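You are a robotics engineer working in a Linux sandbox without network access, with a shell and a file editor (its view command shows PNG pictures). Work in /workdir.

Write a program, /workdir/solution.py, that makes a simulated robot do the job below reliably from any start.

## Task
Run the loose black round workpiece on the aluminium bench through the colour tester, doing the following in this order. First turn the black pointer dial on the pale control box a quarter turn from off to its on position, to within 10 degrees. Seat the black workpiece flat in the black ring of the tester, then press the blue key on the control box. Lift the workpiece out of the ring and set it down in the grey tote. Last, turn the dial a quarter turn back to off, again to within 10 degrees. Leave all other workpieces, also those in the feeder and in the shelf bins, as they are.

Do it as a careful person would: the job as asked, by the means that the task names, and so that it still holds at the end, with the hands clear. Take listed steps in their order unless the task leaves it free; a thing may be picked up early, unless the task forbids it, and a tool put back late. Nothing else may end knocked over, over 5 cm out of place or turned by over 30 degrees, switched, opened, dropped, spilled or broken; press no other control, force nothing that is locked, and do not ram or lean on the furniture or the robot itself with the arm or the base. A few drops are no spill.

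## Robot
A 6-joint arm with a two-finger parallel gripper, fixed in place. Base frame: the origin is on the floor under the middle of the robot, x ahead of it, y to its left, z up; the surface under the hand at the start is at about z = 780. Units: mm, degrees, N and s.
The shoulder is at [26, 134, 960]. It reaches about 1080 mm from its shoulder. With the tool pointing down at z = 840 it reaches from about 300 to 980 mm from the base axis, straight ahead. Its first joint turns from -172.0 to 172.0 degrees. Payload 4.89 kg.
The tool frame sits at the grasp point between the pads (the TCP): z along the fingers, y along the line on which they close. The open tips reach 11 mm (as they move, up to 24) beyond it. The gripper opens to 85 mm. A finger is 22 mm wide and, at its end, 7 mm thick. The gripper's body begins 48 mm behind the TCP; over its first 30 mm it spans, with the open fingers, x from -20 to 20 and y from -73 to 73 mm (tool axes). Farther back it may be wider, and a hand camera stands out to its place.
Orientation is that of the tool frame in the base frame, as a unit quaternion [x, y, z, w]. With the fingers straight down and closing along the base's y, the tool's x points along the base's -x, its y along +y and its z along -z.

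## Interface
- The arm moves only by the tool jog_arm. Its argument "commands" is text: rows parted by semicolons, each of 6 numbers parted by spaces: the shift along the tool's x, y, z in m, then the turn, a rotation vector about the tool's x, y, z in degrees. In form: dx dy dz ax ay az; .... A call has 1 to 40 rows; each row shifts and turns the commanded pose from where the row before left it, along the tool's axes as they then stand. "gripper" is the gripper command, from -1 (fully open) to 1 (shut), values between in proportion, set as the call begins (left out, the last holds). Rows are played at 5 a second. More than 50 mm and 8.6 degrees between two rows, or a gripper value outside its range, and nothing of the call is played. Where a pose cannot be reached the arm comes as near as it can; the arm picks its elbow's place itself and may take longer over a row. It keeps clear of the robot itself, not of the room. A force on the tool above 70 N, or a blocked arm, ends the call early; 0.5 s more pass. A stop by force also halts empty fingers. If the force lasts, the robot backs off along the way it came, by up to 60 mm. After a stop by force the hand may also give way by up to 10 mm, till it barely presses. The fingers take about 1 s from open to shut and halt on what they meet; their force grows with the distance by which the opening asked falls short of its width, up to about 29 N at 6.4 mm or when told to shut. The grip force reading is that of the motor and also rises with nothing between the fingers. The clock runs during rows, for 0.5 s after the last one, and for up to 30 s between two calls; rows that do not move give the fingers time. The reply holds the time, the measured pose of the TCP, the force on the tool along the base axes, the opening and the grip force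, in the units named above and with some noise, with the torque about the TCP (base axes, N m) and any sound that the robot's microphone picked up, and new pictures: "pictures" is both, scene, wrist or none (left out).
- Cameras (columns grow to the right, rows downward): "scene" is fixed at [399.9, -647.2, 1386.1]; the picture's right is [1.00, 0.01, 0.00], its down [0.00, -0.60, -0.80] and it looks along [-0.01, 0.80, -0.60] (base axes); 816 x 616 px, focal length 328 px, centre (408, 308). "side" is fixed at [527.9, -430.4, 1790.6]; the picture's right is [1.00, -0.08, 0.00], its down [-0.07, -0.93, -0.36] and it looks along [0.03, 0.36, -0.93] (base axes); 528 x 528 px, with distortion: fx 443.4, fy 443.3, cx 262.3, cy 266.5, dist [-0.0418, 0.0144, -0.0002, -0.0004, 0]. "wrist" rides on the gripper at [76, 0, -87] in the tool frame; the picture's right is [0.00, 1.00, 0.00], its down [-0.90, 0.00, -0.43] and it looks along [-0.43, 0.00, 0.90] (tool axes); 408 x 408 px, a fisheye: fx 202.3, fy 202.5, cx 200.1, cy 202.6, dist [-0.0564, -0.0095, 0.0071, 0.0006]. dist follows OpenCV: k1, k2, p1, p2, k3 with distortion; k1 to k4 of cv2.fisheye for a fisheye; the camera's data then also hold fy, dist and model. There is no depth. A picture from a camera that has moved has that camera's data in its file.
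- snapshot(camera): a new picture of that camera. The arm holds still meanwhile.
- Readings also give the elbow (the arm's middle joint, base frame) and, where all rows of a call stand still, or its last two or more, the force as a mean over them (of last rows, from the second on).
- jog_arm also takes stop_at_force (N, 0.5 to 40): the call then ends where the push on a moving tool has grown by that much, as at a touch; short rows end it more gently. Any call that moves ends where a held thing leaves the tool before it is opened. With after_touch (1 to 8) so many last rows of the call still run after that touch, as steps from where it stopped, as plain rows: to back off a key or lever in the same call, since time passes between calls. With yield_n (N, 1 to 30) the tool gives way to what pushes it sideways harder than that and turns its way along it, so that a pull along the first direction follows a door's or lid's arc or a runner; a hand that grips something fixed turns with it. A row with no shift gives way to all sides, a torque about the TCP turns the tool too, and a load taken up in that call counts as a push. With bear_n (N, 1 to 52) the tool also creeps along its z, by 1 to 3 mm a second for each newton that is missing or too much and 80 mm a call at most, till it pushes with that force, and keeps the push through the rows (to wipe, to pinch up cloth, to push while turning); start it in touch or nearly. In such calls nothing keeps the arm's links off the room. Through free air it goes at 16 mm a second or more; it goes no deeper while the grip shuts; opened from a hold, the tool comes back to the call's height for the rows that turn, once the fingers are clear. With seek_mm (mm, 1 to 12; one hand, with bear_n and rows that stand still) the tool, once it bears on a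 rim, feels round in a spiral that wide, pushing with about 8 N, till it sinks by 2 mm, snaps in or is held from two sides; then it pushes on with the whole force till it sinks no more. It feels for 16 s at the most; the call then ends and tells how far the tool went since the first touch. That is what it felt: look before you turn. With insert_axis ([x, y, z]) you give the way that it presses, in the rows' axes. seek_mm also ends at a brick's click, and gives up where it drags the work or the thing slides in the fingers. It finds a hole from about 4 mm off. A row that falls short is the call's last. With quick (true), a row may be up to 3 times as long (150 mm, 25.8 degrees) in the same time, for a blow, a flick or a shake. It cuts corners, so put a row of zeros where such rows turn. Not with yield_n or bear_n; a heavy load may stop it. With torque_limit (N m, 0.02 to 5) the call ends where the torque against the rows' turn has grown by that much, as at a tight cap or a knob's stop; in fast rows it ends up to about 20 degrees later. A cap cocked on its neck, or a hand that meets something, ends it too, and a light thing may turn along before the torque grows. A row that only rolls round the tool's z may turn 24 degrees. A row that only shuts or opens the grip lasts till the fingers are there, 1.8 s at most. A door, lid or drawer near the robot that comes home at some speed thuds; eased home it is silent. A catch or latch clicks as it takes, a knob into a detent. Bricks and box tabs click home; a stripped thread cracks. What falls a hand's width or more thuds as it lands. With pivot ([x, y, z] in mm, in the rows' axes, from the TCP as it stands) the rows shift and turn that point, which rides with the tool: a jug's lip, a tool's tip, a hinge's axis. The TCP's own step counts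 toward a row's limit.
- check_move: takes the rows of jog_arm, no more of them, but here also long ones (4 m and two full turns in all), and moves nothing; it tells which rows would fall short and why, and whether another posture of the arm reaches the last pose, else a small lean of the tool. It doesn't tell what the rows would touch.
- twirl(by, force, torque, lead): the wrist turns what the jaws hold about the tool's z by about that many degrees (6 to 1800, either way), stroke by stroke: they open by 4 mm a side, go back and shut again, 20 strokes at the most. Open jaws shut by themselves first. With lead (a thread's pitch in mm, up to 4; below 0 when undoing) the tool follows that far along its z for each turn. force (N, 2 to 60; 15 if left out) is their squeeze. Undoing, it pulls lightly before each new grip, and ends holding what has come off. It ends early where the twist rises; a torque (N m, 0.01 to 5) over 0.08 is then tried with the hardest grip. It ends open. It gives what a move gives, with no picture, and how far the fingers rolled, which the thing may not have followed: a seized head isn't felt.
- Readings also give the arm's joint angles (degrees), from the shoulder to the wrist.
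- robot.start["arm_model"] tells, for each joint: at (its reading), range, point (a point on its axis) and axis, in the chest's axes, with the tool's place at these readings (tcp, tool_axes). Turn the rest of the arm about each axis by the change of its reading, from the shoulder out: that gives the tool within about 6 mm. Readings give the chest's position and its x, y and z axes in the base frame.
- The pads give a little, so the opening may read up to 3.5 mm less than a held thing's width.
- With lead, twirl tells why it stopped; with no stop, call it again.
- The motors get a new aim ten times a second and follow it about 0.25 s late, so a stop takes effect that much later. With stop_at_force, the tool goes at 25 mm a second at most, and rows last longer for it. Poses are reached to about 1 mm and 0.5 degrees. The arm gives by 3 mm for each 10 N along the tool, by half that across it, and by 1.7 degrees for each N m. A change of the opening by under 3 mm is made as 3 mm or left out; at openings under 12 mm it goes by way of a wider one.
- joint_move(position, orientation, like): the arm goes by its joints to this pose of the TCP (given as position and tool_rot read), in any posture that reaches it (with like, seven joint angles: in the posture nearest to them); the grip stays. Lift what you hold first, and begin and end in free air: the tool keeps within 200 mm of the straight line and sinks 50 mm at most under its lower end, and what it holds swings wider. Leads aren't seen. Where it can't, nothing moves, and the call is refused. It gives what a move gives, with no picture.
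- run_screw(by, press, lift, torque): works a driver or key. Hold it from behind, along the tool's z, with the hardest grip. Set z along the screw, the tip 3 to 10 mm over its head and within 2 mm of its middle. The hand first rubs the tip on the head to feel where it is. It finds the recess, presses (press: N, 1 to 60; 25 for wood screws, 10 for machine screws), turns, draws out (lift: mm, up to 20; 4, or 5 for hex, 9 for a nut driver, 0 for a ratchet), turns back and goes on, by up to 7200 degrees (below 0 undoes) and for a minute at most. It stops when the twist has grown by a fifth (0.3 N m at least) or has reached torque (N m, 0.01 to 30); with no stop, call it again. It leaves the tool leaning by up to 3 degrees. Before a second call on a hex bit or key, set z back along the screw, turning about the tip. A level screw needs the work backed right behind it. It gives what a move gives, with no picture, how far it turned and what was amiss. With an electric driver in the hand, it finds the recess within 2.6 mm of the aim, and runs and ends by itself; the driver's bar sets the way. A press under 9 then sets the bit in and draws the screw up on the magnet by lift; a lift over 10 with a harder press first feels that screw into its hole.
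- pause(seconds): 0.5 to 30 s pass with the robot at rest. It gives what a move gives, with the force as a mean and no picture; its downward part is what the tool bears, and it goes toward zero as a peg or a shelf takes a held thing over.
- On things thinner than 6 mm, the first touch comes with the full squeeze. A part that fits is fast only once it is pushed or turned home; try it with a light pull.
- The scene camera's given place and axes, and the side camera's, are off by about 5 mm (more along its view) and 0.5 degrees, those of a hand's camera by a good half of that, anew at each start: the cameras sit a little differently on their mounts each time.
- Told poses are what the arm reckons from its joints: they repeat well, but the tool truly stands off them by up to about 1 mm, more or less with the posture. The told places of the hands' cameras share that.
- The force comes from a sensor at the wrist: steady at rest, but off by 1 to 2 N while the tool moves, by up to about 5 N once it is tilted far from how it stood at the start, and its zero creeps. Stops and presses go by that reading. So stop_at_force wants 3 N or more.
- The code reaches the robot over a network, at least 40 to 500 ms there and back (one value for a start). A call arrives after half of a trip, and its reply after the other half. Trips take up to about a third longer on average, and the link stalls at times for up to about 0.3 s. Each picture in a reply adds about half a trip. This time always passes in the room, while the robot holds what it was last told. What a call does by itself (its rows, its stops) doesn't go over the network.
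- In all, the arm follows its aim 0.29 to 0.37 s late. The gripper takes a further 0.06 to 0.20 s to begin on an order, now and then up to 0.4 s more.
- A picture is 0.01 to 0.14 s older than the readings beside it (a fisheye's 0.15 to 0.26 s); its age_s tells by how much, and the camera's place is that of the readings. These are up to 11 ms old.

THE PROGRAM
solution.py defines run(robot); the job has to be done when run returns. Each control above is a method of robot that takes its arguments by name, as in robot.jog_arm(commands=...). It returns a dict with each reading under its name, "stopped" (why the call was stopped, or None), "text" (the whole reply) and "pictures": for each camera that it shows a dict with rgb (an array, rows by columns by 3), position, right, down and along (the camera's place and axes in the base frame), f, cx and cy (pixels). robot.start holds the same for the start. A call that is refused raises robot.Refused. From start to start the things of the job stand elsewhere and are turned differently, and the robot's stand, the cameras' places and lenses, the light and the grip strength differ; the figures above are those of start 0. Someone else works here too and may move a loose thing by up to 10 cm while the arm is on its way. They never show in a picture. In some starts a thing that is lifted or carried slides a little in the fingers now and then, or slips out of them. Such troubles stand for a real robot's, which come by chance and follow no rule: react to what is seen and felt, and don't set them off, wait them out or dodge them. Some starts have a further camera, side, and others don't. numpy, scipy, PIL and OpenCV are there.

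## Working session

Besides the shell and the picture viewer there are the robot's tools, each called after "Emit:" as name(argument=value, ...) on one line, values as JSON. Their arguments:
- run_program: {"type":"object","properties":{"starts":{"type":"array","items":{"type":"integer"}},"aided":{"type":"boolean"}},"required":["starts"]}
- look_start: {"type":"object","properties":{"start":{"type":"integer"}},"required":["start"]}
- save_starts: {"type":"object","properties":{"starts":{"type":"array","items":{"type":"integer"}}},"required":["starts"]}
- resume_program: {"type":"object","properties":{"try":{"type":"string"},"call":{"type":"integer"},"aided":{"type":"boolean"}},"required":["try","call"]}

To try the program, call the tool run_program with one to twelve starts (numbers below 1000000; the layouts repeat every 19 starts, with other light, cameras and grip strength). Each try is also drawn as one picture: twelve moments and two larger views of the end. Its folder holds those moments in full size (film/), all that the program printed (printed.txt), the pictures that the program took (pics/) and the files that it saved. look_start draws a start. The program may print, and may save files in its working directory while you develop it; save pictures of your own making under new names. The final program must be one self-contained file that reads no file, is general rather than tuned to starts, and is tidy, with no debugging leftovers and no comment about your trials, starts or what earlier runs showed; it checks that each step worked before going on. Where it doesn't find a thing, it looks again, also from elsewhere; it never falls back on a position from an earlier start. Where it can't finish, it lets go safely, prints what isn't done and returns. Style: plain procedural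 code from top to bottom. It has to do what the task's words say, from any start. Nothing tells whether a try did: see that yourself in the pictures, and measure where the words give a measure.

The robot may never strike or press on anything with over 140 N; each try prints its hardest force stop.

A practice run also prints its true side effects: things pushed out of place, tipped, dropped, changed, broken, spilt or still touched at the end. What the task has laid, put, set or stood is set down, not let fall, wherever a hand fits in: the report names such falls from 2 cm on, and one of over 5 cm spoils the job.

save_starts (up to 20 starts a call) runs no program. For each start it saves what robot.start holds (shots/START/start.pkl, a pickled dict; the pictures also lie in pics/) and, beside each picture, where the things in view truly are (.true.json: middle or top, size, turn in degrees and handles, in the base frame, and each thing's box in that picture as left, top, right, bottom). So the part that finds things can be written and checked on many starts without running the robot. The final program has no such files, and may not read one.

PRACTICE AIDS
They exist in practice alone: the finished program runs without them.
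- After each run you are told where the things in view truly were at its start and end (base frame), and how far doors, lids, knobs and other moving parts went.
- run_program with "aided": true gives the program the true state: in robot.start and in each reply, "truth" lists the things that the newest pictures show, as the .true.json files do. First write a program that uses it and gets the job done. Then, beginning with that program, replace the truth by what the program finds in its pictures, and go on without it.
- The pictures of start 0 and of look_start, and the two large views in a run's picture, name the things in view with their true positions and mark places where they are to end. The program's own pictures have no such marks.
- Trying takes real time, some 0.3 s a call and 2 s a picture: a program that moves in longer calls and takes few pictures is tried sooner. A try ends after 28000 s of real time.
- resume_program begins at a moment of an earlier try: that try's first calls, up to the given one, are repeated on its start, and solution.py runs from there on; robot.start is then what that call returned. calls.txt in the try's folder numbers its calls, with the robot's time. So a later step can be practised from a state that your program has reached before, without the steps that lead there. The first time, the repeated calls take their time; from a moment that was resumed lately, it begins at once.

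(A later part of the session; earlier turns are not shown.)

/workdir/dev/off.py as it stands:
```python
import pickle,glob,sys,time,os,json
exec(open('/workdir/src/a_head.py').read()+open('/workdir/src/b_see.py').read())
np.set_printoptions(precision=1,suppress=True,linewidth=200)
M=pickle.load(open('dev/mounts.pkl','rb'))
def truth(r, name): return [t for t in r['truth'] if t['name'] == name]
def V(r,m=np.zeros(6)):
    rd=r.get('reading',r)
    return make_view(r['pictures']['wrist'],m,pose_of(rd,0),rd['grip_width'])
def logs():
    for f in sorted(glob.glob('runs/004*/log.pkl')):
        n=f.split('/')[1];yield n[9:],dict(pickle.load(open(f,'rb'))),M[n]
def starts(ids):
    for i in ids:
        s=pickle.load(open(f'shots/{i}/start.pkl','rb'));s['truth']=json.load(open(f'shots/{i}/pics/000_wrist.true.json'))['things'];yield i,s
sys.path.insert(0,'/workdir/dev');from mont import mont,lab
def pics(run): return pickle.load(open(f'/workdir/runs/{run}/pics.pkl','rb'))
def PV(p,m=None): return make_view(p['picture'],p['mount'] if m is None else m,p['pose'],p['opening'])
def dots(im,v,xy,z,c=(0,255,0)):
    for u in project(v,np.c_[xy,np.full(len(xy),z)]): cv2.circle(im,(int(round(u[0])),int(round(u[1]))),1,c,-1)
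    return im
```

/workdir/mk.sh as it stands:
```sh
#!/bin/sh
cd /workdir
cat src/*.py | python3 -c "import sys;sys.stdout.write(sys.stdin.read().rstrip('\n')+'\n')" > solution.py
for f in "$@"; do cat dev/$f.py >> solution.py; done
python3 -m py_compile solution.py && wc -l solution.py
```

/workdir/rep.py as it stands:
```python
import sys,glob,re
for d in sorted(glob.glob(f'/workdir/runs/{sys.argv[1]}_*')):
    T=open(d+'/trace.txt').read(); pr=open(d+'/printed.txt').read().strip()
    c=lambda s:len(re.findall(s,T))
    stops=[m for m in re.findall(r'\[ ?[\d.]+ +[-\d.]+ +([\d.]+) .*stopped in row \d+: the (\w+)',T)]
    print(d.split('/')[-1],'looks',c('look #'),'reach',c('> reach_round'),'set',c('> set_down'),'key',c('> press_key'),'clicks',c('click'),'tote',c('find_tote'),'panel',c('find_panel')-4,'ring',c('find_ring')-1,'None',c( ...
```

Emit:
run_program(starts=[3012,3013,3014,3015,3016,3017,3018,3019,3020,3025,3026,3027])

```text
start 3012: the program ran to its end; ended at 180 s after 93 calls; force stops 0; side effects: none; picture: runs/021_start3012/film.png
truly, at the start (base frame, mm): main switch middle [772.0, -318.0, 845.0], turned to 0.0 degrees (shut 0.0, open 90.0); round workpiece middle [447.0, -121.0, 791.0], turned 43.0 degrees; tester nest top [775.0, -110.0, 790.0], turned -90.0 degrees; TEST key middle [770.0, -416.0, 837.0], slid to -0.0 (shut 0.0, open 2.0); crate top [377.0, -365.0, 784.0], turned 71.0 degrees; grey tote middle [377.0, -365.0, 840.0], turned 71.0 degrees; marker cap middle [575.0, -331.0, 789.0], turned -87.0 degrees; marker cap middle [575.0, -369.0, 789.0], turned -93.0 degrees; red ink marker middle [628.0, -328.0, 787.0], turned -87.0 degrees; blue ink marker middle [628.0, -372.0, 787.0], turned -93.0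 degrees; pen test card middle [628.0, -170.0, 780.0], turned -88.0 degrees; FEED key middle [770.0, -375.0, 837.0], slid to -0.0 (shut 0.0, open 2.0); sponge middle [620.0, -460.0, 796.0]
truly, at the end (base frame, mm): main switch middle [772.0, -318.0, 845.0], turned to -0.0 degrees (shut 0.0, open 90.0); round workpiece middle [371.0, -384.0, 795.0], turned 24.0 degrees; tester nest top [775.0, -110.0, 790.0], turned -90.0 degrees; TEST key middle [770.0, -416.0, 837.0], slid to -0.0 (shut 0.0, open 2.0); crate top [377.0, -365.0, 784.0], turned 71.0 degrees; FEED key middle [770.0, -375.0, 837.0], slid to -0.0 (shut 0.0, open 2.0); emergency stop button middle [775.0, -468.0, 859.0], slid to 0.0 (shut 0.0, open 6.0); round workpiece middle [930.0, -210.0, 856.0], turned -10.0 degrees; feeder pusher middle [930.0, -287.0, 812.0], slid to 0.0 (shut 0.0, open 75.0); round workpiece middle [930.0, -210.0, 834.0], turned -50.0 degrees; red ink marker middle [628.0, -328.0, 787.0], turned -87.0 degrees; blue ink marker middle [628.0, -372.0, 787.0], turned -93.0 degrees; marker cap middle [575.0, -331.0, 789.0], turned -87.0 degrees; sponge middle [620.0, -460.0, 796.0]; marker cap middle [575.0, -369.0, 789.0], turned -93.0 degrees; pen test card middle [628.0, -170.0, 780.0], turned -88.0 degrees
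truly, parts that move: main switch turns from 0 (shut) to 90 (open) degrees: 0 at the start, 0 to 90 on the way, -0 at the end; TEST key slides from 0 (shut) to 2 (open) mm: -0 at the start, -0 to 1.5 on the way, -0 at the end; FEED key slides from 0 (shut) to 2 (open) mm: -0 at the start, -0 to -0 on the way, -0 at the end; emergency stop button slides from 0 (shut) to 6 (open) mm: 0 at the start, 0 to 0 on the way, 0 at the end; feeder pusher slides from 0 (shut) to 75 (open) mm: 0 at the start, 0 to 0 on the way, 0 at the end

start 3013: the program ran to its end; ended at 188 s after 95 calls; force stops 0; side effects: none; picture: runs/021_start3013/film.png
truly, at the start (base frame, mm): main switch middle [772.0, -268.0, 845.0], turned to 0.0 degrees (shut 0.0, open 90.0); round workpiece middle [399.0, -49.0, 791.0], turned -127.0 degrees; tester nest top [775.0, -60.0, 790.0], turned -90.0 degrees; TEST key middle [770.0, -366.0, 837.0], slid to -0.0 (shut 0.0, open 2.0); crate top [379.0, -306.0, 784.0], turned 116.0 degrees; round workpiece middle [450.0, 153.0, 791.0], turned -90.0 degrees; marker cap middle [602.0, 60.0, 787.0], turned -83.0 degrees; pen test card middle [628.0, -120.0, 780.0], turned -88.0 degrees
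truly, at the end (base frame, mm): main switch middle [772.0, -268.0, 845.0], turned to 0.0 degrees (shut 0.0, open 90.0); round workpiece middle [387.0, -323.0, 795.0], turned -74.0 degrees; tester nest top [775.0, -60.0, 790.0], turned -90.0 degrees; TEST key middle [770.0, -366.0, 837.0], slid to -0.0 (shut 0.0, open 2.0); crate top [379.0, -306.0, 784.0], turned 116.0 degrees; FEED key middle [770.0, -325.0, 837.0], slid to -0.0 (shut 0.0, open 2.0); emergency stop button middle [775.0, -418.0, 859.0], slid to 0.0 (shut 0.0, open 6.0); round workpiece middle [930.0, -160.0, 856.0], turned -10.0 degrees; feeder pusher middle [930.0, -237.0, 812.0], slid to 0.0 (shut 0.0, open 75.0); round workpiece middle [930.0, -160.0, 834.0], turned -50.0 degrees; red ink marker middle [628.0, -278.0, 787.0], turned -87.0 degrees; blue ink marker middle [628.0, -322.0, 787.0], turned -93.0 degrees; sponge middle [620.0, -410.0, 796.0]; marker cap middle [575.0, -281.0, 789.0], turned -87.0 degrees; marker cap middle [575.0, -319.0, 789.0], turned -93.0 degrees; pen test card middle [628.0, -120.0, 780.0], turned -88.0 degrees
truly, parts that move: main switch turns from 0 (shut) to 90 (open) degrees: 0 at the start, 0 to 90 on the way, 0 at the end; TEST key slides from 0 (shut) to 2 (open) mm: -0 at the start, -0 to 1.5 on the way, -0 at the end; FEED key slides from 0 (shut) to 2 (open) mm: -0 at the start, -0 to -0 on the way, -0 at the end; emergency stop button slides from 0 (shut) to 6 (open) mm: 0 at the start, 0 to 0 on the way, 0 at the end; feeder pusher slides from 0 (shut) to 75 (open) mm: 0 at the start, 0 to 0 on the way, 0 at the end; top bench drawer unit drawer slides from 0 (shut) to 455 (open) mm: 0 at the start, 0 to 0 on the way, 0 at the end; middle bench drawer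 unit drawer slides from 0 (shut) to 455 (open) mm: 0 at the start, 0 to 0 on the way, 0 at the end

start 3014: the program ran to its end; ended at 190 s after 95 calls; force stops 0; side effects: none; picture: runs/021_start3014/film.png
truly, at the start (base frame, mm): main switch middle [822.0, -268.0, 845.0], turned to 0.0 degrees (shut 0.0, open 90.0); round workpiece middle [409.0, 83.0, 791.0], turned -10.0 degrees; tester nest top [825.0, -60.0, 790.0], turned -90.0 degrees; TEST key middle [820.0, -366.0, 837.0], slid to -0.0 (shut 0.0, open 2.0); crate top [425.0, -273.0, 784.0], turned 103.0 degrees; grey tote middle [425.0, -273.0, 840.0], turned 103.0 degrees; marker cap middle [625.0, -319.0, 789.0], turned -93.0 degrees; marker cap middle [625.0, -281.0, 789.0], turned -87.0 degrees; sponge middle [670.0, -410.0, 796.0]; blue ink marker middle [678.0, -322.0, 787.0], turned -93.0 degrees; red ink marker middle [678.0, -278.0, 787.0], turned -87.0 degrees; pen test card middle [678.0, -120.0, 780.0], turned -88.0 degrees; emergency stop button middle [825.0, -418.0, 859.0], slid to 0.0 (shut 0.0, open 6.0); FEED key middle [820.0, -325.0, 837.0], slid to -0.0 (shut 0.0, open 2.0)
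truly, at the end (base frame, mm): main switch middle [822.0, -268.0, 845.0], turned to 0.3 degrees (shut 0.0, open 90.0); round workpiece middle [430.0, -294.0, 795.0], turned 3.0 degrees; tester nest top [825.0, -60.0, 790.0], turned -90.0 degrees; TEST key middle [820.0, -366.0, 837.0], slid to -0.0 (shut 0.0, open 2.0); crate top [425.0, -273.0, 784.0], turned 103.0 degrees; FEED key middle [820.0, -325.0, 837.0], slid to -0.0 (shut 0.0, open 2.0); emergency stop button middle [825.0, -418.0, 859.0], slid to 0.0 (shut 0.0, open 6.0); round workpiece middle [980.0, -160.0, 856.0], turned -10.0 degrees; feeder pusher middle [980.0, -237.0, 812.0], slid to 0.0 (shut 0.0, open 75.0); round workpiece middle [980.0, -160.0, 834.0], turned -50.0 degrees; red ink marker middle [678.0, -278.0, 787.0], turned -87.0 degrees; blue ink marker middle [678.0, -322.0, 787.0], turned -93.0 degrees; sponge middle [670.0, -410.0, 796.0]; marker cap middle [625.0, -281.0, 789.0], turned -87.0 degrees; marker cap middle [625.0, -319.0, 789.0], turned -93.0 degrees; pen test card middle [678.0, -120.0, 780.0], turned -88.0 degrees
truly, parts that move: main switch turns from 0 (shut) to 90 (open) degrees: 0 at the start, 0 to 90 on the way, 0.3 at the end; TEST key slides from 0 (shut) to 2 (open) mm: -0 at the start, -0 to 1.5 on the way, -0 at the end; emergency stop button slides from 0 (shut) to 6 (open) mm: 0 at the start, 0 to 0 on the way, 0 at the end; FEED key slides from 0 (shut) to 2 (open) mm: -0 at the start, -0 to -0 on the way, -0 at the end; feeder pusher slides from 0 (shut) to 75 (open) mm: 0 at the start, 0 to 0 on the way, 0 at the end; top bench drawer unit drawer slides from 0 (shut) to 455 (open) mm: 0 at the start, 0 to 0 on the way, 0 at the end

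start 3015: the program ran to its end; ended at 190 s after 95 calls; force stops 0; side effects: none; picture: runs/021_start3015/film.png
truly, at the start (base frame, mm): main switch middle [822.0, -318.0, 845.0], turned to 0.0 degrees (shut 0.0, open 90.0); round workpiece middle [345.0, 57.0, 791.0], turned -83.0 degrees; tester nest top [825.0, -110.0, 790.0], turned -90.0 degrees; TEST key middle [820.0, -416.0, 837.0], slid to -0.0 (shut 0.0, open 2.0); crate top [440.0, -177.0, 784.0], turned -90.0 degrees; grey tote middle [440.0, -177.0, 840.0], turned -90.0 degrees
truly, at the end (base frame, mm): main switch middle [822.0, -318.0, 845.0], turned to -0.0 degrees (shut 0.0, open 90.0); round workpiece middle [441.0, -198.0, 795.0], turned -83.0 degrees; tester nest top [825.0, -110.0, 790.0], turned -90.0 degrees; TEST key middle [820.0, -416.0, 837.0], slid to -0.0 (shut 0.0, open 2.0); crate top [440.0, -177.0, 784.0], turned -90.0 degrees; FEED key middle [820.0, -375.0, 837.0], slid to -0.0 (shut 0.0, open 2.0); emergency stop button middle [825.0, -468.0, 859.0], slid to 0.0 (shut 0.0, open 6.0); round workpiece middle [980.0, -210.0, 856.0], turned -10.0 degrees; feeder pusher middle [980.0, -287.0, 812.0], slid to 0.0 (shut 0.0, open 75.0); round workpiece middle [980.0, -210.0, 834.0], turned -50.0 degrees; red ink marker middle [678.0, -328.0, 787.0], turned -87.0 degrees; blue ink marker middle [678.0, -372.0, 787.0], turned -93.0 degrees; marker cap middle [625.0, -331.0, 789.0], turned -87.0 degrees; sponge middle [670.0, -460.0, 796.0]; marker cap middle [625.0, -369.0, 789.0], turned -93.0 degrees; pen test card middle [678.0, -170.0, 780.0], turned -88.0 degrees
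truly, parts that move: main switch turns from 0 (shut) to 90 (open) degrees: 0 at the start, 0 to 90 on the way, -0 at the end; TEST key slides from 0 (shut) to 2 (open) mm: -0 at the start, -0 to 1.5 on the way, -0 at the end; FEED key slides from 0 (shut) to 2 (open) mm: -0 at the start, -0 to -0 on the way, -0 at the end; emergency stop button slides from 0 (shut) to 6 (open) mm: 0 at the start, 0 to 0 on the way, 0 at the end; feeder pusher slides from 0 (shut) to 75 (open) mm: 0 at the start, 0 to 0 on the way, 0 at the end

start 3016: the program ran to its end; ended at 201 s after 95 calls; force stops 0; side effects: none; picture: runs/021_start3016/film.png
truly, at the start (base frame, mm): main switch middle [772.0, -268.0, 845.0], turned to 0.0 degrees (shut 0.0, open 90.0); round workpiece middle [274.0, 151.0, 791.0], turned 159.0 degrees; tester nest top [775.0, -60.0, 790.0], turned -90.0 degrees; TEST key middle [770.0, -366.0, 837.0], slid to -0.0 (shut 0.0, open 2.0); crate top [352.0, -195.0, 784.0], turned -73.0 degrees; round workpiece middle [450.0, 172.0, 791.0], turned -90.0 degrees; marker cap middle [602.0, 60.0, 787.0], turned -83.0 degrees
truly, at the end (base frame, mm): main switch middle [772.0, -268.0, 845.0], turned to -0.0 degrees (shut 0.0, open 90.0); round workpiece middle [358.0, -215.0, 795.0], turned -140.0 degrees; tester nest top [775.0, -60.0, 790.0], turned -90.0 degrees; TEST key middle [770.0, -366.0, 837.0], slid to -0.0 (shut 0.0, open 2.0); crate top [352.0, -195.0, 784.0], turned -73.0 degrees; FEED key middle [770.0, -325.0, 837.0], slid to -0.0 (shut 0.0, open 2.0); emergency stop button middle [775.0, -418.0, 859.0], slid to 0.0 (shut 0.0, open 6.0); round workpiece middle [930.0, -160.0, 856.0], turned -10.0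 degrees; feeder pusher middle [930.0, -237.0, 812.0], slid to 0.0 (shut 0.0, open 75.0); round workpiece middle [930.0, -160.0, 834.0], turned -50.0 degrees; red ink marker middle [628.0, -278.0, 787.0], turned -87.0 degrees; blue ink marker middle [628.0, -322.0, 787.0], turned -93.0 degrees; sponge middle [620.0, -410.0, 796.0]; marker cap middle [575.0, -281.0, 789.0], turned -87.0 degrees; marker cap middle [575.0, -319.0, 789.0], turned -93.0 degrees; pen test card middle [628.0, -120.0, 780.0], turned -88.0 degrees
truly, parts that move: main switch turns from 0 (shut) to 90 (open) degrees: 0 at the start, 0 to 90 on the way, -0 at the end; TEST key slides from 0 (shut) to 2 (open) mm: -0 at the start, -0 to 1.5 on the way, -0 at the end; FEED key slides from 0 (shut) to 2 (open) mm: -0 at the start, -0 to -0 on the way, -0 at the end; emergency stop button slides from 0 (shut) to 6 (open) mm: 0 at the start, 0 to 0 on the way, 0 at the end; feeder pusher slides from 0 (shut) to 75 (open) mm: 0 at the start, 0 to 0 on the way, 0 at the end

start 3017: the program ran to its end; ended at 229 s after 107 calls; force stops 0; side effects: none; picture: runs/021_start3017/film.png
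truly, at the start (base frame, mm): main switch middle [772.0, -268.0, 845.0], turned to 0.0 degrees (shut 0.0, open 90.0); round workpiece middle [344.0, 179.0, 791.0], turned 71.0 degrees; tester nest top [775.0, -60.0, 790.0], turned -90.0 degrees; TEST key middle [770.0, -366.0, 837.0], slid to -0.0 (shut 0.0, open 2.0); crate top [367.0, -312.0, 784.0], turned -6.0 degrees; grey tote middle [367.0, -312.0, 840.0], turned -6.0 degrees; marker cap middle [575.0, -281.0, 789.0], turned -87.0 degrees; marker cap middle [575.0, -319.0, 789.0], turned -93.0 degrees; red ink marker middle [628.0, -278.0, 787.0], turned -87.0 degrees; blue ink marker middle [628.0, -322.0, 787.0], turned -93.0 degrees; pen test card middle [628.0, -120.0, 780.0], turned -88.0 degrees; sponge middle [620.0, -410.0, 796.0]; FEED key middle [770.0, -325.0, 837.0], slid to -0.0 (shut 0.0, open 2.0); emergency stop button middle [775.0, -418.0, 859.0], slid to 0.0 (shut 0.0, open 6.0)
truly, at the end (base frame, mm): main switch middle [772.0, -268.0, 845.0], turned to 0.1 degrees (shut 0.0, open 90.0); round workpiece middle [389.0, -314.0, 795.0], turned 164.0 degrees; tester nest top [775.0, -60.0, 790.0], turned -90.0 degrees; TEST key middle [770.0, -366.0, 837.0], slid to -0.0 (shut 0.0, open 2.0); crate top [367.0, -312.0, 784.0], turned -6.0 degrees; FEED key middle [770.0, -325.0, 837.0], slid to -0.0 (shut 0.0, open 2.0); emergency stop button middle [775.0, -418.0, 859.0], slid to 0.0 (shut 0.0, open 6.0); round workpiece middle [930.0, -160.0, 856.0], turned -10.0 degrees; feeder pusher middle [930.0, -237.0, 812.0], slid to 0.0 (shut 0.0, open 75.0); round workpiece middle [930.0, -160.0, 834.0], turned -50.0 degrees; red ink marker middle [628.0, -278.0, 787.0], turned -87.0 degrees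; blue ink marker middle [628.0, -322.0, 787.0], turned -93.0 degrees; marker cap middle [575.0, -281.0, 789.0], turned -87.0 degrees; sponge middle [620.0, -410.0, 796.0]; marker cap middle [575.0, -319.0, 789.0], turned -93.0 degrees; pen test card middle [628.0, -120.0, 780.0], turned -88.0 degrees
truly, parts that move: main switch turns from 0 (shut) to 90 (open) degrees: 0 at the start, 0 to 90 on the way, 0.1 at the end; TEST key slides from 0 (shut) to 2 (open) mm: -0 at the start, -0 to 1.5 on the way, -0 at the end; FEED key slides from 0 (shut) to 2 (open) mm: -0 at the start, -0 to -0 on the way, -0 at the end; emergency stop button slides from 0 (shut) to 6 (open) mm: 0 at the start, 0 to 0 on the way, 0 at the end; feeder pusher slides from 0 (shut) to 75 (open) mm: 0 at the start, 0 to 0 on the way, 0 at the end; top bench drawer unit drawer slides from 0 (shut) to 455 (open) mm: 0 at the start, 0 to 0 on the way, 0 at the end

start 3018: the program ran to its end; ended at 192 s after 91 calls; force stops 0; side effects: none; picture: runs/021_start3018/film.png
truly, at the start (base frame, mm): main switch middle [772.0, -218.0, 845.0], turned to 0.0 degrees (shut 0.0, open 90.0); round workpiece middle [391.0, 67.0, 791.0], turned -23.0 degrees; tester nest top [775.0, -10.0, 790.0], turned -90.0 degrees; TEST key middle [770.0, -316.0, 837.0], slid to -0.0 (shut 0.0, open 2.0); crate top [425.0, -250.0, 784.0], turned -90.0 degrees; round workpiece middle [485.0, 70.0, 791.0], turned -90.0 degrees; marker cap middle [602.0, 110.0, 787.0], turned -83.0 degrees
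truly, at the end (base frame, mm): main switch middle [772.0, -218.0, 845.0], turned to -0.0 degrees (shut 0.0, open 90.0); round workpiece middle [427.0, -270.0, 795.0], turned -23.0 degrees; tester nest top [775.0, -10.0, 790.0], turned -90.0 degrees; TEST key middle [770.0, -316.0, 837.0], slid to -0.0 (shut 0.0, open 2.0); crate top [425.0, -250.0, 784.0], turned -90.0 degrees; FEED key middle [770.0, -275.0, 837.0], slid to -0.0 (shut 0.0, open 2.0); emergency stop button middle [775.0, -368.0, 859.0], slid to 0.0 (shut 0.0, open 6.0); round workpiece middle [930.0, -110.0, 856.0], turned -10.0 degrees; feeder pusher middle [930.0, -187.0, 812.0], slid to 0.0 (shut 0.0, open 75.0); round workpiece middle [930.0, -110.0, 834.0], turned -50.0 degrees; red ink marker middle [628.0, -228.0, 787.0], turned -87.0 degrees; blue ink marker middle [628.0, -272.0, 787.0], turned -93.0 degrees; sponge middle [620.0, -360.0, 796.0]; marker cap middle [575.0, -231.0, 789.0], turned -87.0 degrees; marker cap middle [575.0, -269.0, 789.0], turned -93.0 degrees; pen test card middle [628.0, -70.0, 780.0], turned -88.0 degrees
truly, parts that move: main switch turns from 0 (shut) to 90 (open) degrees: 0 at the start, 0 to 90 on the way, -0 at the end; TEST key slides from 0 (shut) to 2 (open) mm: -0 at the start, -0 to 1.5 on the way, -0 at the end; FEED key slides from 0 (shut) to 2 (open) mm: -0 at the start, -0 to -0 on the way, -0 at the end; emergency stop button slides from 0 (shut) to 6 (open) mm: 0 at the start, 0 to 0 on the way, 0 at the end; feeder pusher slides from 0 (shut) to 75 (open) mm: 0 at the start, 0 to 0 on the way, 0 at the end; top bench drawer unit drawer slides from 0 (shut) to 455 (open) mm: 0 at the start, 0 to 0 on the way, 0 at the end

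start 3019: the program ran to its end; ended at 179 s after 95 calls; force stops 0; side effects: none; picture: runs/021_start3019/film.png
truly, at the start (base frame, mm): main switch middle [772.0, -268.0, 845.0], turned to 0.0 degrees (shut 0.0, open 90.0); round workpiece middle [523.0, -47.0, 791.0], turned 16.0 degrees; tester nest top [775.0, -60.0, 790.0], turned -90.0 degrees; TEST key middle [770.0, -366.0, 837.0], slid to -0.0 (shut 0.0, open 2.0); crate top [415.0, -331.0, 784.0], turned -82.0 degrees; round workpiece middle [450.0, -24.0, 791.0], turned -90.0 degrees; pen test card middle [628.0, -120.0, 780.0], turned -88.0 degrees; marker cap middle [602.0, 60.0, 787.0], turned -83.0 degrees; marker cap middle [575.0, -281.0, 789.0], turned -87.0 degrees; red ink marker middle [628.0, -278.0, 787.0], turned -87.0 degrees; grey tote middle [415.0, -331.0, 840.0], turned -82.0 degrees; marker cap middle [575.0, -319.0, 789.0], turned -93.0 degrees; blue ink marker middle [628.0, -322.0, 787.0], turned -93.0 degrees
truly, at the end (base frame, mm): main switch middle [772.0, -268.0, 845.0], turned to 0.1 degrees (shut 0.0, open 90.0); round workpiece middle [418.0, -351.0, 795.0], turned 20.0 degrees; tester nest top [775.0, -60.0, 790.0], turned -90.0 degrees; TEST key middle [770.0, -366.0, 837.0], slid to -0.0 (shut 0.0, open 2.0); crate top [415.0, -331.0, 784.0], turned -82.0 degrees; FEED key middle [770.0, -325.0, 837.0], slid to -0.0 (shut 0.0, open 2.0); emergency stop button middle [775.0, -418.0, 859.0], slid to 0.0 (shut 0.0, open 6.0); round workpiece middle [930.0, -160.0, 856.0], turned -10.0 degrees; feeder pusher middle [930.0, -237.0, 812.0], slid to 0.0 (shut 0.0, open 75.0); round workpiece middle [930.0, -160.0, 834.0], turned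 -50.0 degrees; red ink marker middle [628.0, -278.0, 787.0], turned -87.0 degrees; blue ink marker middle [628.0, -322.0, 787.0], turned -93.0 degrees; marker cap middle [575.0, -281.0, 789.0], turned -87.0 degrees; sponge middle [620.0, -410.0, 796.0]; marker cap middle [575.0, -319.0, 789.0], turned -93.0 degrees; pen test card middle [628.0, -120.0, 780.0], turned -88.0 degrees
truly, parts that move: main switch turns from 0 (shut) to 90 (open) degrees: 0 at the start, 0 to 90 on the way, 0.1 at the end; TEST key slides from 0 (shut) to 2 (open) mm: -0 at the start, -0 to 1.5 on the way, -0 at the end; FEED key slides from 0 (shut) to 2 (open) mm: -0 at the start, -0 to -0 on the way, -0 at the end; emergency stop button slides from 0 (shut) to 6 (open) mm: 0 at the start, 0 to 0 on the way, 0 at the end; feeder pusher slides from 0 (shut) to 75 (open) mm: 0 at the start, 0 to 0 on the way, 0 at the end

start 3020: the program ran to its end; ended at 185 s after 95 calls; force stops 0; side effects: none; picture: runs/021_start3020/film.png
truly, at the start (base frame, mm): main switch middle [772.0, -268.0, 845.0], turned to 0.0 degrees (shut 0.0, open 90.0); round workpiece middle [363.0, 232.0, 791.0], turned -27.0 degrees; tester nest top [775.0, -60.0, 790.0], turned -90.0 degrees; TEST key middle [770.0, -366.0, 837.0], slid to -0.0 (shut 0.0, open 2.0); crate top [352.0, -309.0, 784.0], turned -92.0 degrees; marker cap middle [602.0, 60.0, 787.0], turned -83.0 degrees; round workpiece middle [450.0, 137.0, 791.0], turned -90.0 degrees; pen test card middle [628.0, -120.0, 780.0], turned -88.0 degrees
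truly, at the end (base frame, mm): main switch middle [772.0, -268.0, 845.0], turned to 0.1 degrees (shut 0.0, open 90.0); round workpiece middle [351.0, -330.0, 795.0], turned -26.0 degrees; tester nest top [775.0, -60.0, 790.0], turned -90.0 degrees; TEST key middle [770.0, -366.0, 837.0], slid to -0.0 (shut 0.0, open 2.0); crate top [352.0, -309.0, 784.0], turned -92.0 degrees; FEED key middle [770.0, -325.0, 837.0], slid to -0.0 (shut 0.0, open 2.0); emergency stop button middle [775.0, -418.0, 859.0], slid to 0.0 (shut 0.0, open 6.0); round workpiece middle [930.0, -160.0, 856.0], turned -10.0 degrees; feeder pusher middle [930.0, -237.0, 812.0], slid to 0.0 (shut 0.0, open 75.0); round workpiece middle [930.0, -160.0, 834.0], turned -50.0 degrees; red ink marker middle [628.0, -278.0, 787.0], turned -87.0 degrees; blue ink marker middle [628.0, -322.0, 787.0], turned -93.0 degrees; marker cap middle [575.0, -281.0, 789.0], turned -87.0 degrees; sponge middle [620.0, -410.0, 796.0]; marker cap middle [575.0, -319.0, 789.0], turned -93.0 degrees; pen test card middle [628.0, -120.0, 780.0], turned -88.0 degrees
truly, parts that move: main switch turns from 0 (shut) to 90 (open) degrees: 0 at the start, 0 to 90 on the way, 0.1 at the end; TEST key slides from 0 (shut) to 2 (open) mm: -0 at the start, -0 to 1.5 on the way, -0 at the end; FEED key slides from 0 (shut) to 2 (open) mm: -0 at the start, -0 to -0 on the way, -0 at the end; emergency stop button slides from 0 (shut) to 6 (open) mm: 0 at the start, 0 to 0 on the way, 0 at the end; feeder pusher slides from 0 (shut) to 75 (open) mm: 0 at the start, 0 to 0 on the way, 0 at the end; clip handle turns from -1 (shut) to 23 (open) degrees: -1.1 at the start, -1.1 to -1.1 on the way, -1.1 at the end

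start 3025: the program ran to its end; ended at 197 s after 95 calls; force stops 0; side effects: none; picture: runs/021_start3025/film.png
truly, at the start (base frame, mm): main switch middle [872.0, -268.0, 845.0], turned to 0.0 degrees (shut 0.0, open 90.0); round workpiece middle [438.0, 40.0, 791.0], turned -173.0 degrees; tester nest top [875.0, -60.0, 790.0], turned -90.0 degrees; TEST key middle [870.0, -366.0, 837.0], slid to -0.0 (shut 0.0, open 2.0); crate top [490.0, -353.0, 784.0], turned -90.0 degrees; grey tote middle [490.0, -353.0, 840.0], turned -90.0 degrees
truly, at the end (base frame, mm): main switch middle [872.0, -268.0, 845.0], turned to 0.2 degrees (shut 0.0, open 90.0); round workpiece middle [491.0, -373.0, 795.0], turned -169.0 degrees; tester nest top [875.0, -60.0, 790.0], turned -90.0 degrees; TEST key middle [870.0, -366.0, 837.0], slid to -0.0 (shut 0.0, open 2.0); crate top [490.0, -353.0, 784.0], turned -90.0 degrees; FEED key middle [870.0, -325.0, 837.0], slid to -0.0 (shut 0.0, open 2.0); emergency stop button middle [875.0, -418.0, 859.0], slid to 0.0 (shut 0.0, open 6.0); round workpiece middle [1030.0, -160.0, 856.0], turned -10.0 degrees; red ink marker middle [728.0, -278.0, 787.0], turned -87.0 degrees; blue ink marker middle [728.0, -322.0, 787.0], turned -93.0 degrees; round workpiece middle [1030.0, -160.0, 834.0], turned -50.0 degrees; feeder pusher middle [1030.0, -237.0, 812.0], slid to 0.0 (shut 0.0, open 75.0); round workpiece middle [1030.0, -160.0, 811.0], turned -90.0 degrees; marker cap middle [675.0, -281.0, 789.0], turned -87.0 degrees; sponge middle [720.0, -410.0, 796.0]; marker cap middle [675.0, -319.0, 789.0], turned -93.0 degrees
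truly, parts that move: main switch turns from 0 (shut) to 90 (open) degrees: 0 at the start, 0 to 90 on the way, 0.2 at the end; TEST key slides from 0 (shut) to 2 (open) mm: -0 at the start, -0 to 1.5 on the way, -0 at the end; FEED key slides from 0 (shut) to 2 (open) mm: -0 at the start, -0 to -0 on the way, -0 at the end; emergency stop button slides from 0 (shut) to 6 (open) mm: 0 at the start, 0 to 0 on the way, 0 at the end; feeder pusher slides from 0 (shut) to 75 (open) mm: 0 at the start, 0 to 0 on the way, 0 at the end

start 3026: the program ran to its end; ended at 207 s after 95 calls; force stops 0; side effects: none; picture: runs/021_start3026/film.png
truly, at the start (base frame, mm): main switch middle [872.0, -318.0, 845.0], turned to 0.0 degrees (shut 0.0, open 90.0); round workpiece middle [619.0, 36.0, 791.0], turned 54.0 degrees; tester nest top [875.0, -110.0, 790.0], turned -90.0 degrees; TEST key middle [870.0, -416.0, 837.0], slid to -0.0 (shut 0.0, open 2.0); crate top [502.0, -408.0, 784.0], turned -88.0 degrees; round workpiece middle [550.0, -63.0, 791.0], turned -90.0 degrees; marker cap middle [702.0, 10.0, 787.0], turned -83.0 degrees
truly, at the end (base frame, mm): main switch middle [872.0, -318.0, 845.0], turned to -0.0 degrees (shut 0.0, open 90.0); round workpiece middle [503.0, -428.0, 795.0], turned 52.0 degrees; tester nest top [875.0, -110.0, 790.0], turned -90.0 degrees; TEST key middle [870.0, -416.0, 837.0], slid to -0.0 (shut 0.0, open 2.0); crate top [502.0, -408.0, 784.0], turned -88.0 degrees; FEED key middle [870.0, -375.0, 837.0], slid to -0.0 (shut 0.0, open 2.0); emergency stop button middle [875.0, -468.0, 859.0], slid to 0.0 (shut 0.0, open 6.0); red ink marker middle [728.0, -328.0, 787.0], turned -87.0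 degrees; round workpiece middle [1030.0, -210.0, 856.0], turned -10.0 degrees; blue ink marker middle [728.0, -372.0, 787.0], turned -93.0 degrees; round workpiece middle [1030.0, -210.0, 834.0], turned -50.0 degrees; feeder pusher middle [1030.0, -287.0, 812.0], slid to 0.0 (shut 0.0, open 75.0); marker cap middle [675.0, -331.0, 789.0], turned -87.0 degrees; marker cap middle [675.0, -369.0, 789.0], turned -93.0 degrees; sponge middle [720.0, -460.0, 796.0]; pen test card middle [728.0, -170.0, 780.0], turned -88.0 degrees
truly, parts that move: main switch turns from 0 (shut) to 90 (open) degrees: 0 at the start, 0 to 90 on the way, -0 at the end; TEST key slides from 0 (shut) to 2 (open) mm: -0 at the start, -0 to 1.5 on the way, -0 at the end; FEED key slides from 0 (shut) to 2 (open) mm: -0 at the start, -0 to -0 on the way, -0 at the end; emergency stop button slides from 0 (shut) to 6 (open) mm: 0 at the start, 0 to 0 on the way, 0 at the end; feeder pusher slides from 0 (shut) to 75 (open) mm: 0 at the start, 0 to 0 on the way, 0 at the end; top bench drawer unit drawer slides from 0 (shut) to 455 (open) mm: 0 at the start, 0 to 0 on the way, 0 at the end

start 3027: the program ran to its end; ended at 192 s after 95 calls; force stops 0; side effects: none; picture: runs/021_start3027/film.png
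truly, at the start (base frame, mm): main switch middle [872.0, -318.0, 845.0], turned to 0.0 degrees (shut 0.0, open 90.0); round workpiece middle [380.0, 106.0, 791.0], turned 144.0 degrees; tester nest top [875.0, -110.0, 790.0], turned -90.0 degrees; TEST key middle [870.0, -416.0, 837.0], slid to -0.0 (shut 0.0, open 2.0); crate top [490.0, -176.0, 784.0], turned -90.0 degrees; grey tote middle [490.0, -176.0, 840.0], turned -90.0 degrees; marker cap middle [675.0, -331.0, 789.0], turned -87.0 degrees; marker cap middle [675.0, -369.0, 789.0], turned -93.0 degrees; pen test card middle [728.0, -170.0, 780.0], turned -88.0 degrees; red ink marker middle [728.0, -328.0, 787.0], turned -87.0 degrees; blue ink marker middle [728.0, -372.0, 787.0], turned -93.0 degrees; marker cap middle [702.0, 10.0, 787.0], turned -83.0 degrees; sponge middle [720.0, -460.0, 796.0]; FEED key middle [870.0, -375.0, 837.0], slid to -0.0 (shut 0.0, open 2.0)
truly, at the end (base frame, mm): main switch middle [872.0, -318.0, 845.0], turned to 0.3 degrees (shut 0.0, open 90.0); round workpiece middle [490.0, -196.0, 795.0], turned 175.0 degrees; tester nest top [875.0, -110.0, 790.0], turned -90.0 degrees; TEST key middle [870.0, -416.0, 837.0], slid to -0.0 (shut 0.0, open 2.0); crate top [490.0, -176.0, 784.0], turned -90.0 degrees; FEED key middle [870.0, -375.0, 837.0], slid to -0.0 (shut 0.0, open 2.0); emergency stop button middle [875.0, -468.0, 859.0], slid to 0.0 (shut 0.0, open 6.0); red ink marker middle [728.0, -328.0, 787.0], turned -87.0 degrees; round workpiece middle [1030.0, -210.0, 856.0], turned -10.0 degrees; blue ink marker middle [728.0, -372.0, 787.0], turned -93.0 degrees; round workpiece middle [1030.0, -210.0, 834.0], turned -50.0 degrees; feeder pusher middle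 [1030.0, -287.0, 812.0], slid to 0.0 (shut 0.0, open 75.0); marker cap middle [675.0, -331.0, 789.0], turned -87.0 degrees; marker cap middle [675.0, -369.0, 789.0], turned -93.0 degrees; sponge middle [720.0, -460.0, 796.0]; pen test card middle [728.0, -170.0, 780.0], turned -88.0 degrees
truly, parts that move: main switch turns from 0 (shut) to 90 (open) degrees: 0 at the start, 0 to 90 on the way, 0.3 at the end; TEST key slides from 0 (shut) to 2 (open) mm: -0 at the start, -0 to 1.5 on the way, -0 at the end; FEED key slides from 0 (shut) to 2 (open) mm: -0 at the start, -0 to -0 on the way, -0 at the end; emergency stop button slides from 0 (shut) to 6 (open) mm: 0 at the start, 0 to 0 on the way, 0 at the end; feeder pusher slides from 0 (shut) to 75 (open) mm: 0 at the start, 0 to 0 on the way, 0 at the end
```

```bash
cd /workdir && python3 rep.py 021 | cut -c1-190; python3 dev/t15.py 021 | cut -c1-230; sed -n '/> seat_piece/,/> withdraw/p' runs/021_start3017/trace.txt | grep -v '^ *c[0-9]' | cut -c1-150 | head -40
```

```text
021_start3012 looks 25 reach 2 set 2 key 1 clicks 3 tote 2 panel 1 ring 2 None 0 stops 819.8f 861.1f 815.1f lamp ['0.41', '0.95'] grasp ['-90. 0.', '-90. 0.'] 
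021_start3013 looks 26 reach 2 set 2 key 1 clicks 3 tote 2 panel 1 ring 3 None 0 stops 820.1f 861.6f 814.7f lamp ['0.41', '1.04'] grasp ['-120. 0.', '-90. 0.'] 
021_start3014 looks 26 reach 2 set 2 key 1 clicks 3 tote 2 panel 1 ring 3 None 0 stops 819.3f 860.8f 814.9f lamp ['0.43', '0.98'] grasp ['-92. 0.', '-92. 0.'] 
021_start3015 looks 26 reach 2 set 2 key 1 clicks 3 tote 2 panel 1 ring 3 None 0 stops 819.8f 861.2f 814.5f lamp ['0.41', '1.01'] grasp ['-89. 0.', '-89. 0.'] 
021_start3016 looks 26 reach 2 set 2 key 1 clicks 3 tote 2 panel 1 ring 3 None 0 stops 819.7f 861.6f 813.7f lamp ['0.38', '1.00'] grasp ['-134. 0.', '-89. 0.'] 
021_start3017 looks 29 reach 3 set 2 key 1 clicks 3 tote 2 panel 1 ring 3 None 0 stops 847.h 819.7f 861.5f 813.8f lamp ['0.44', '0.95'] grasp ['-91. 0.', '-91. 0.', '-91. 0.'] 
021_start3018 looks 24 reach 2 set 2 key 1 clicks 3 tote 2 panel 1 ring 1 None 0 stops 819.6f 861.2f 815.f lamp ['0.43', '0.85'] grasp ['-90. 0.', '-90. 0.'] 
021_start3019 looks 26 reach 2 set 2 key 1 clicks 3 tote 2 panel 1 ring 3 None 0 stops 819.7f 861.4f 814.7f lamp ['0.43', '1.00'] grasp ['-88. 0.', '-88. 0.'] 
021_start3020 looks 26 reach 2 set 2 key 1 clicks 3 tote 2 panel 1 ring 3 None 0 stops 820.f 861.7f 814.9f lamp ['0.39', '1.01'] grasp ['-92. 0.', '-92. 0.'] 
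021_start3025 looks 26 reach 2 set 2 key 1 clicks 3 tote 2 panel 1 ring 3 None 0 stops 824.7f 861.3f 817.6f lamp ['0.39', '0.99'] grasp ['-89. 0.', '-89. 0.'] 
021_start3026 looks 26 reach 2 set 2 key 1 clicks 3 tote 2 panel 1 ring 3 None 0 stops 819.9f 861.5f 813.9f lamp ['0.39', '1.01'] grasp ['-85. 0.', '-85. 0.'] 
021_start3027 looks 26 reach 2 set 2 key 1 clicks 3 tote 2 panel 1 ring 3 None 0 stops 819.8f 861.7f 814.4f lamp ['0.44', '0.95'] grasp ['-122. 0.', '-92. 0.'] 
3012 |keys 1.00/1.00/1.00/0.54 |ring4 0.69/1.00/-1.26 0.83/0.99/-0.33 0.85/1.00/-0.08 |tote2 0.96/0.99 |dial4 0.90/1.35 |pc 1.30/-0.42/1.01 1.22/-0.04/0.55 |dk 0.97/0.76
3013 |keys 1.00/1.00/1.00/0.33 |ring5 1.00/1.00/-0.22 0.93/1.00/-0.14 0.89/1.00/-0.06 |tote2 0.96/0.99 |dial4 0.90/1.60 |pc 1.30/-0.20/0.97 1.29/0.10/0.80 |dk 1.06/0.77
3014 |keys 1.00/1.00/1.00/0.36 |ring5 0.90/1.00/-0.51 0.88/1.00/-0.23 0.92/1.00/-0.06 |tote2 0.84/0.99 |dial4 0.94/1.53 |pc 1.30/-0.26/0.91 1.27/0.03/0.58 |dk 1.06/0.84
3015 |keys 1.00/1.00/1.00/0.44 |ring5 0.94/1.00/-0.50 0.92/1.00/-0.31 0.92/1.00/-0.15 |tote2 0.94/0.95 |dial4 0.90/1.58 |pc 1.30/-0.25/0.91 1.29/0.02/0.63 |dk 0.96/0.79
3016 |keys 1.00/1.00/1.00/0.50 |ring5 0.88/1.00/-0.69 0.92/0.97/-0.35 0.91/1.00/-0.18 |tote2 0.97/0.92 |dial4 0.90/1.59 |pc 1.30/-0.38/0.78 1.26/-0.04/0.72 |dk 1.17/0.82
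3017 |keys 1.00/1.00/1.00/0.37 |ring5 0.90/1.00/-0.45 0.90/1.00/-0.19 0.91/1.00/0.01 |tote2 0.98/0.98 |dial4 0.90/1.68 |pc 1.30/-0.23/0.95 1.30/-0.21/0.92 1.27/0.06/0.85 |dk 1.03/0.99/0.79
3018 |keys 1.00/1.00/1.00/0.39 |ring3 1.00/1.00/-0.90 0.82/1.00/-0.17 0.88/1.00/0.05 |tote2 0.88/0.98 |dial4 0.89/1.47 |pc 1.30/-0.25/0.91 1.26/0.04/0.56 |dk 0.91/0.77
3019 |keys 1.00/1.00/1.00/0.54 |ring5 0.88/1.00/-0.74 0.87/0.99/-0.42 0.86/1.00/-0.29 |tote2 0.76/0.93 |dial4 0.90/1.31 |pc 1.30/-0.49/1.06 1.30/0.00/0.66 |dk 0.95/0.84
3020 |keys 1.00/1.00/1.00/0.51 |ring5 0.82/1.00/-0.68 0.86/1.00/-0.31 0.87/1.00/-0.09 |tote2 0.96/0.97 |dial4 0.90/1.54 |pc 1.30/-0.36/0.94 1.24/-0.06/0.58 |dk 0.96/0.78
3025 |keys 1.00/1.00/1.00/0.57 |ring5 0.99/1.00/-0.71 0.97/1.00/-0.40 0.91/1.00/-0.22 |tote2 0.89/0.97 |dial4 0.90/1.62 |pc 1.30/-0.43/0.91 1.29/0.06/0.60 |dk 0.95/0.87
3026 |keys 1.00/1.00/1.00/0.72 |ring5 0.73/1.00/-1.13 0.91/0.96/-0.56 0.92/1.00/-0.32 |tote2 0.75/0.95 |dial4 0.90/1.30 |pc 1.30/-0.57/0.91 1.15/0.01/0.55 |dk 0.94/0.80
3027 |keys 1.00/1.00/1.00/0.46 |ring5 0.84/1.00/-0.68 0.88/1.00/-0.37 0.92/1.00/-0.14 |tote2 0.94/0.86 |dial4 0.90/1.43 |pc 1.30/-0.38/0.88 1.30/0.14/0.59 |dk 1.16/0.82
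> seat_piece 
  > pick_up 
    > locate_piece 
      look #14
      find_pieces view#14 = ([343.5 178.9],[841.8 464.6],[ 496.2 -682.3],[ 417.  -589.9],[ 279.6 -589.8],[ 814.8 -282.3],[ 171.3 -191.4],[ 910.3 -267.
      look #15
      is_dark view#15 [344.5 178.7] 802.00 11.00 = True [0.0s]
      flat_piece view#15 [343.5 178.9] 780.00 = [344.5 178.7] [0.0s]
    < locate_piece ([344.5 178.7 780. ],None,view#15)
    plan_grasp view#15 [344.5 178.7 780. ] None = [344.5 178.7 809.8 -91.    0.    0. ] [0.3s]
    > reach_round  [344.5 178.7 809.8 -91.    0.    0. ] [344.5 178.7 780. ]
      look #16
      is_dark view#16 [344.5 178.7 780. ] 791.00 12.00 = True [0.0s]
    < reach_round True
  > carry  [645.4 -60. ] -91.00
  < carry False
  > pick_up 
    > locate_piece 
      look #17
      find_pieces view#17 = ([403.8 131.5],[837.9 472.1],[230.5  29.6],[777.4 478.9],[563.  489.4],[841.7 478.5],[864.9 500.6],[ 569.1 -297.7]) [0.5s]
      look #18
      is_dark view#18 [403.9 131.4] 802.00 11.00 = True [0.0s]
      flat_piece view#18 [403.8 131.5] 780.00 = [403.9 131.4] [0.0s]
    < locate_piece ([403.9 131.4 780. ],None,view#18)
    plan_grasp view#18 [403.9 131.4 780. ] None = [403.9 131.4 809.8 -91.    0.    0. ] [0.3s]
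    > reach_round  [403.9 131.4 809.8 -91.    0.    0. ] [403.9 131.4 780. ]
      look #19
      is_dark view#19 [403.9 131.4 780. ] 791.00 12.00 = True [0.0s]
    < reach_round True
  > carry  [645.4 -60. ] -91.00
  < carry True
  > check_hold 
    look #20
    measure_piece view#20 [645.7 -60.3 817.5] = [646.6 -60.  816.6] [0.0s]
  > set_down  [775.4 -60.2] 790.00 -91.00 3.00
  < set_down True
  look #21
  piece_at_ring view#21 [775.4 -60.2] 269.00 = [775.4 -60.2] [0.0s]
< seat_piece view#21
> test_piece  view#21
```

```bash
cd /workdir && ./mk.sh && awk 'length>118' solution.py; grep -n "open(\|pickle\|truth\|print(" solution.py; grep -n '#' solution.py | cut -c1-150; sed -n '/^def is_hollow/,/^def find_pieces/p;/^def lookouts/,/^def sight_keys/p;/^def press_key/,/^def put_in_tote/p' solution.py; md5sum solution.py
```

```text
986 solution.py
976:        print(f"Stopped: {trouble}.")
984:        print(f"Stopped: {trouble}.")
986:        print(f"Not done: {', '.join(to_do)}.")
16:# Sizes of the things, and their heights over the floor.
22:DIAL_OFF, DIAL_ON = -90.0, -180.0       # the pointer's heading, counted from the line blue key -> dial
27:FREE_BENCH = np.array([[-150.0, -100.0], [830.0, 580.0]])   # corners, from the blue key along and across the box
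29:# The robot: first axis, shoulder height, sideways and forward offset of the wrist, its height over the TCP.
35:# Ways of working.
36:TRAVEL = TOTE_RIM + 65      # TCP height at which the hand and its load pass over everything
37:OVERLOOK = TRAVEL + 70      # TCP height for a first look at a place
38:LOW_CARRY = BENCH + 38      # height of the workpiece's foot while it is carried over open bench
39:TIP_LIFT = 7.5              # fingertips over the workpiece's foot, so that they stay above the ring
41:KEY_LEAN = 12.0             # lean of the fingers that press a key
42:EDGE_BLUR = 0.25            # how much smaller a dark thing looks than it is
45:# Arcs round the robot to search from, in turn: radius, height over the bench, bearings and leans.
52:# ---------------------------------------------------------------- geometry
154:# ---------------------------------------------------------------- pictures
272:# ---------------------------------------------------------------- finding the things
484:# ---------------------------------------------------------------- moving
586:# ---------------------------------------------------------------- searching
713:# ---------------------------------------------------------------- handling the workpiece
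842:# ---------------------------------------------------------------- the steps
979:        if "turn the dial on" not in to_do:     # the tester is not left switched on, whatever else failed
def is_hollow(view, tote):
    """Whether the inside of a tote at this place is darker than its rim, nearly all over."""
    inside = tote[:2] + grid((0, 0), 1.0, 0.04) * (TOTE_HALF - 2 * RIM_WIDTH) @ frame(tote[2])
    inside, rim = [sample(view, "light", xy, TOTE_RIM)[sample(view, "clear", xy, TOTE_RIM) > 0.5]
                   for xy in (inside, rim_points(tote, RIM_WIDTH / 2)[0][None])]
    return min(len(inside), len(rim)) > 10 and np.median(rim) - np.percentile(inside, 90) > 0.05


def fit_tote(view, tote):
    """Fit both edges of the rim near tote (x, y, heading); also tell how well three of its sides are borne out."""
    for window in (9.0, 5.0, 4.0):
        rows, values, marks = [], [], []
        for inset in (RIM_WIDTH, 0.0):
            points, normals, sides = rim_points(tote, inset)
            offsets, slopes, _ = edge_offsets(view, "light", points, TOTE_RIM, normals, window, rising=inset > 0)
            good = (sample(view, "clear", points[None], TOTE_RIM)[0] > 0.5) & (slopes > 0.015)
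            lever = (points - tote[:2])[:, ::-1] * [-1, 1]
            rows.append(np.c_[normals, np.radians((lever * normals).sum(1))][good])
            values.append(offsets[good])
            marks.append(sides[good])
        rows, values, marks = np.vstack(rows), np.concatenate(values), np.concatenate(marks)
        if len(values) < 30:
            return tote, 0.0
        change, misfit = robust_solve(rows, values, 1.5)
        tote = tote + change
    shares = np.bincount(marks[np.abs(misfit) < 2.5], minlength=4) / 32
    return tote, float(np.sort(shares)[1:].mean()) if is_hollow(view, tote) else 0.0


def find_tote(view, *guesses):
    """Search the whole view for the tote; the answer is the best one of fit_tote."""
    step, candidates = 3.0, []
    xy = grid(view["position"], 1.2 * (view["position"][2] - TOTE_RIM) + 200, step)
    light = cv2.GaussianBlur(sample(view, "light", xy, TOTE_RIM), (0, 0), 0.8)
    slope = np.dstack(np.gradient(light)) * in_sight(view, xy, TOTE_RIM, 2)[..., None]
    size = int(np.linalg.norm(TOTE_HALF) / step) + 2
    for angle in np.arange(0, 180, 3.0):
        score = 0
        for inset in (RIM_WIDTH, 0.0):
            points, normals, sides = rim_points(np.array([0.0, 0.0, angle]), inset)
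            for side in range(4):
                normal = normals[sides == side][0]
                across, along = slope @ normal, slope @ (normal[::-1] * [-1, 1])
                edge = np.clip((across if inset else np.abs(across)) - np.abs(along), -0.02, 0.05)
                edge = np.pad(edge.astype(np.float32), size)
                for i, j in np.round(points[sides == side][::2] / step).astype(int) + size:
                    score = score + edge[i:i + len(xy), j:j + len(xy)]
        cell = np.unravel_index(score.argmax(), score.shape)
        candidates.append((score[cell], np.r_[xy[cell], angle]))
    candidates.sort(key=lambda candidate: -candidate[0])
    guesses += tuple(tote for _, tote in candidates[:4])
    return max((fit_tote(view, tote) for tote in guesses), key=lambda fit: fit[1])


def find_pieces(view):
def lookouts(job, near=None):
    """Views to search in: from over the likely place, if there is one, then from all along the bench."""
    if near is not None:
        for turn in (0, -90):
            yield look_from(job, camera_over(near, OVERLOOK, bearing(near) + turn))
    for radius, height, angles, leans in LOOKOUTS:
        for angle, lean in itertools.product(angles, leans):
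            yield look_from(job, pose_at(ARM_AXIS + radius * heading(angle), BENCH + height, angle, (0, lean)))


def sight_keys(job, key, axis):
def press_key(job, force):
    """Press the blue key with an edge of the shut fingertips, which are wider than it; tell whether it clicked."""
    yaw = easy_yaw(job.key, job.axis, 180)
    ahead, aside = frame(yaw) @ heading(angle_of(job.key - ARM_AXIS))
    low_edge = [FINGER_HALF_WIDTH * ahead, -FINGER_THICKNESS * aside, tip_length(0)]
    touch = pose_with(low_edge, np.r_[job.key, KEY_TOP], [yaw, -KEY_LEAN * aside, -KEY_LEAN * ahead])
    above = drawn_back(touch, touch[2] + 45)
    set_opening(job, 0)
    travel(job, above)
    move(job, drawn_back(touch, touch[2] + 12))
    move(job, drawn_back(touch, touch[2] - 8), step=2.0, stop_at_force=force)
    clicked = "click" in str(job.reading.get("heard"))
    move(job, above)
    set_opening(job, PIECE_OPENING)
    return clicked


def test_piece(job, before):
    """Press the key until the tester's lamp lights; where glare hides the lamp, the last press's click must do."""
    unlit, seated = lamp_brightness(before, job.ring, job.sensor), True
    for attempt in range(3):
        if attempt == 2 or not seated:
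            seat_piece(job)
        clicked = press_key(job, 9 + 2 * attempt)
        view = look_at_tester(job)
        if lamp_brightness(view, job.ring, job.sensor) > unlit + 0.15:
            return
        seated = is_seated(job, view)
    if not (clicked and seated):
        raise RuntimeError("the tester was not seen or heard to answer the key")


def put_in_tote(job):
b30510ffec32c1a8a00e3b3c693b2e4b  solution.py
```

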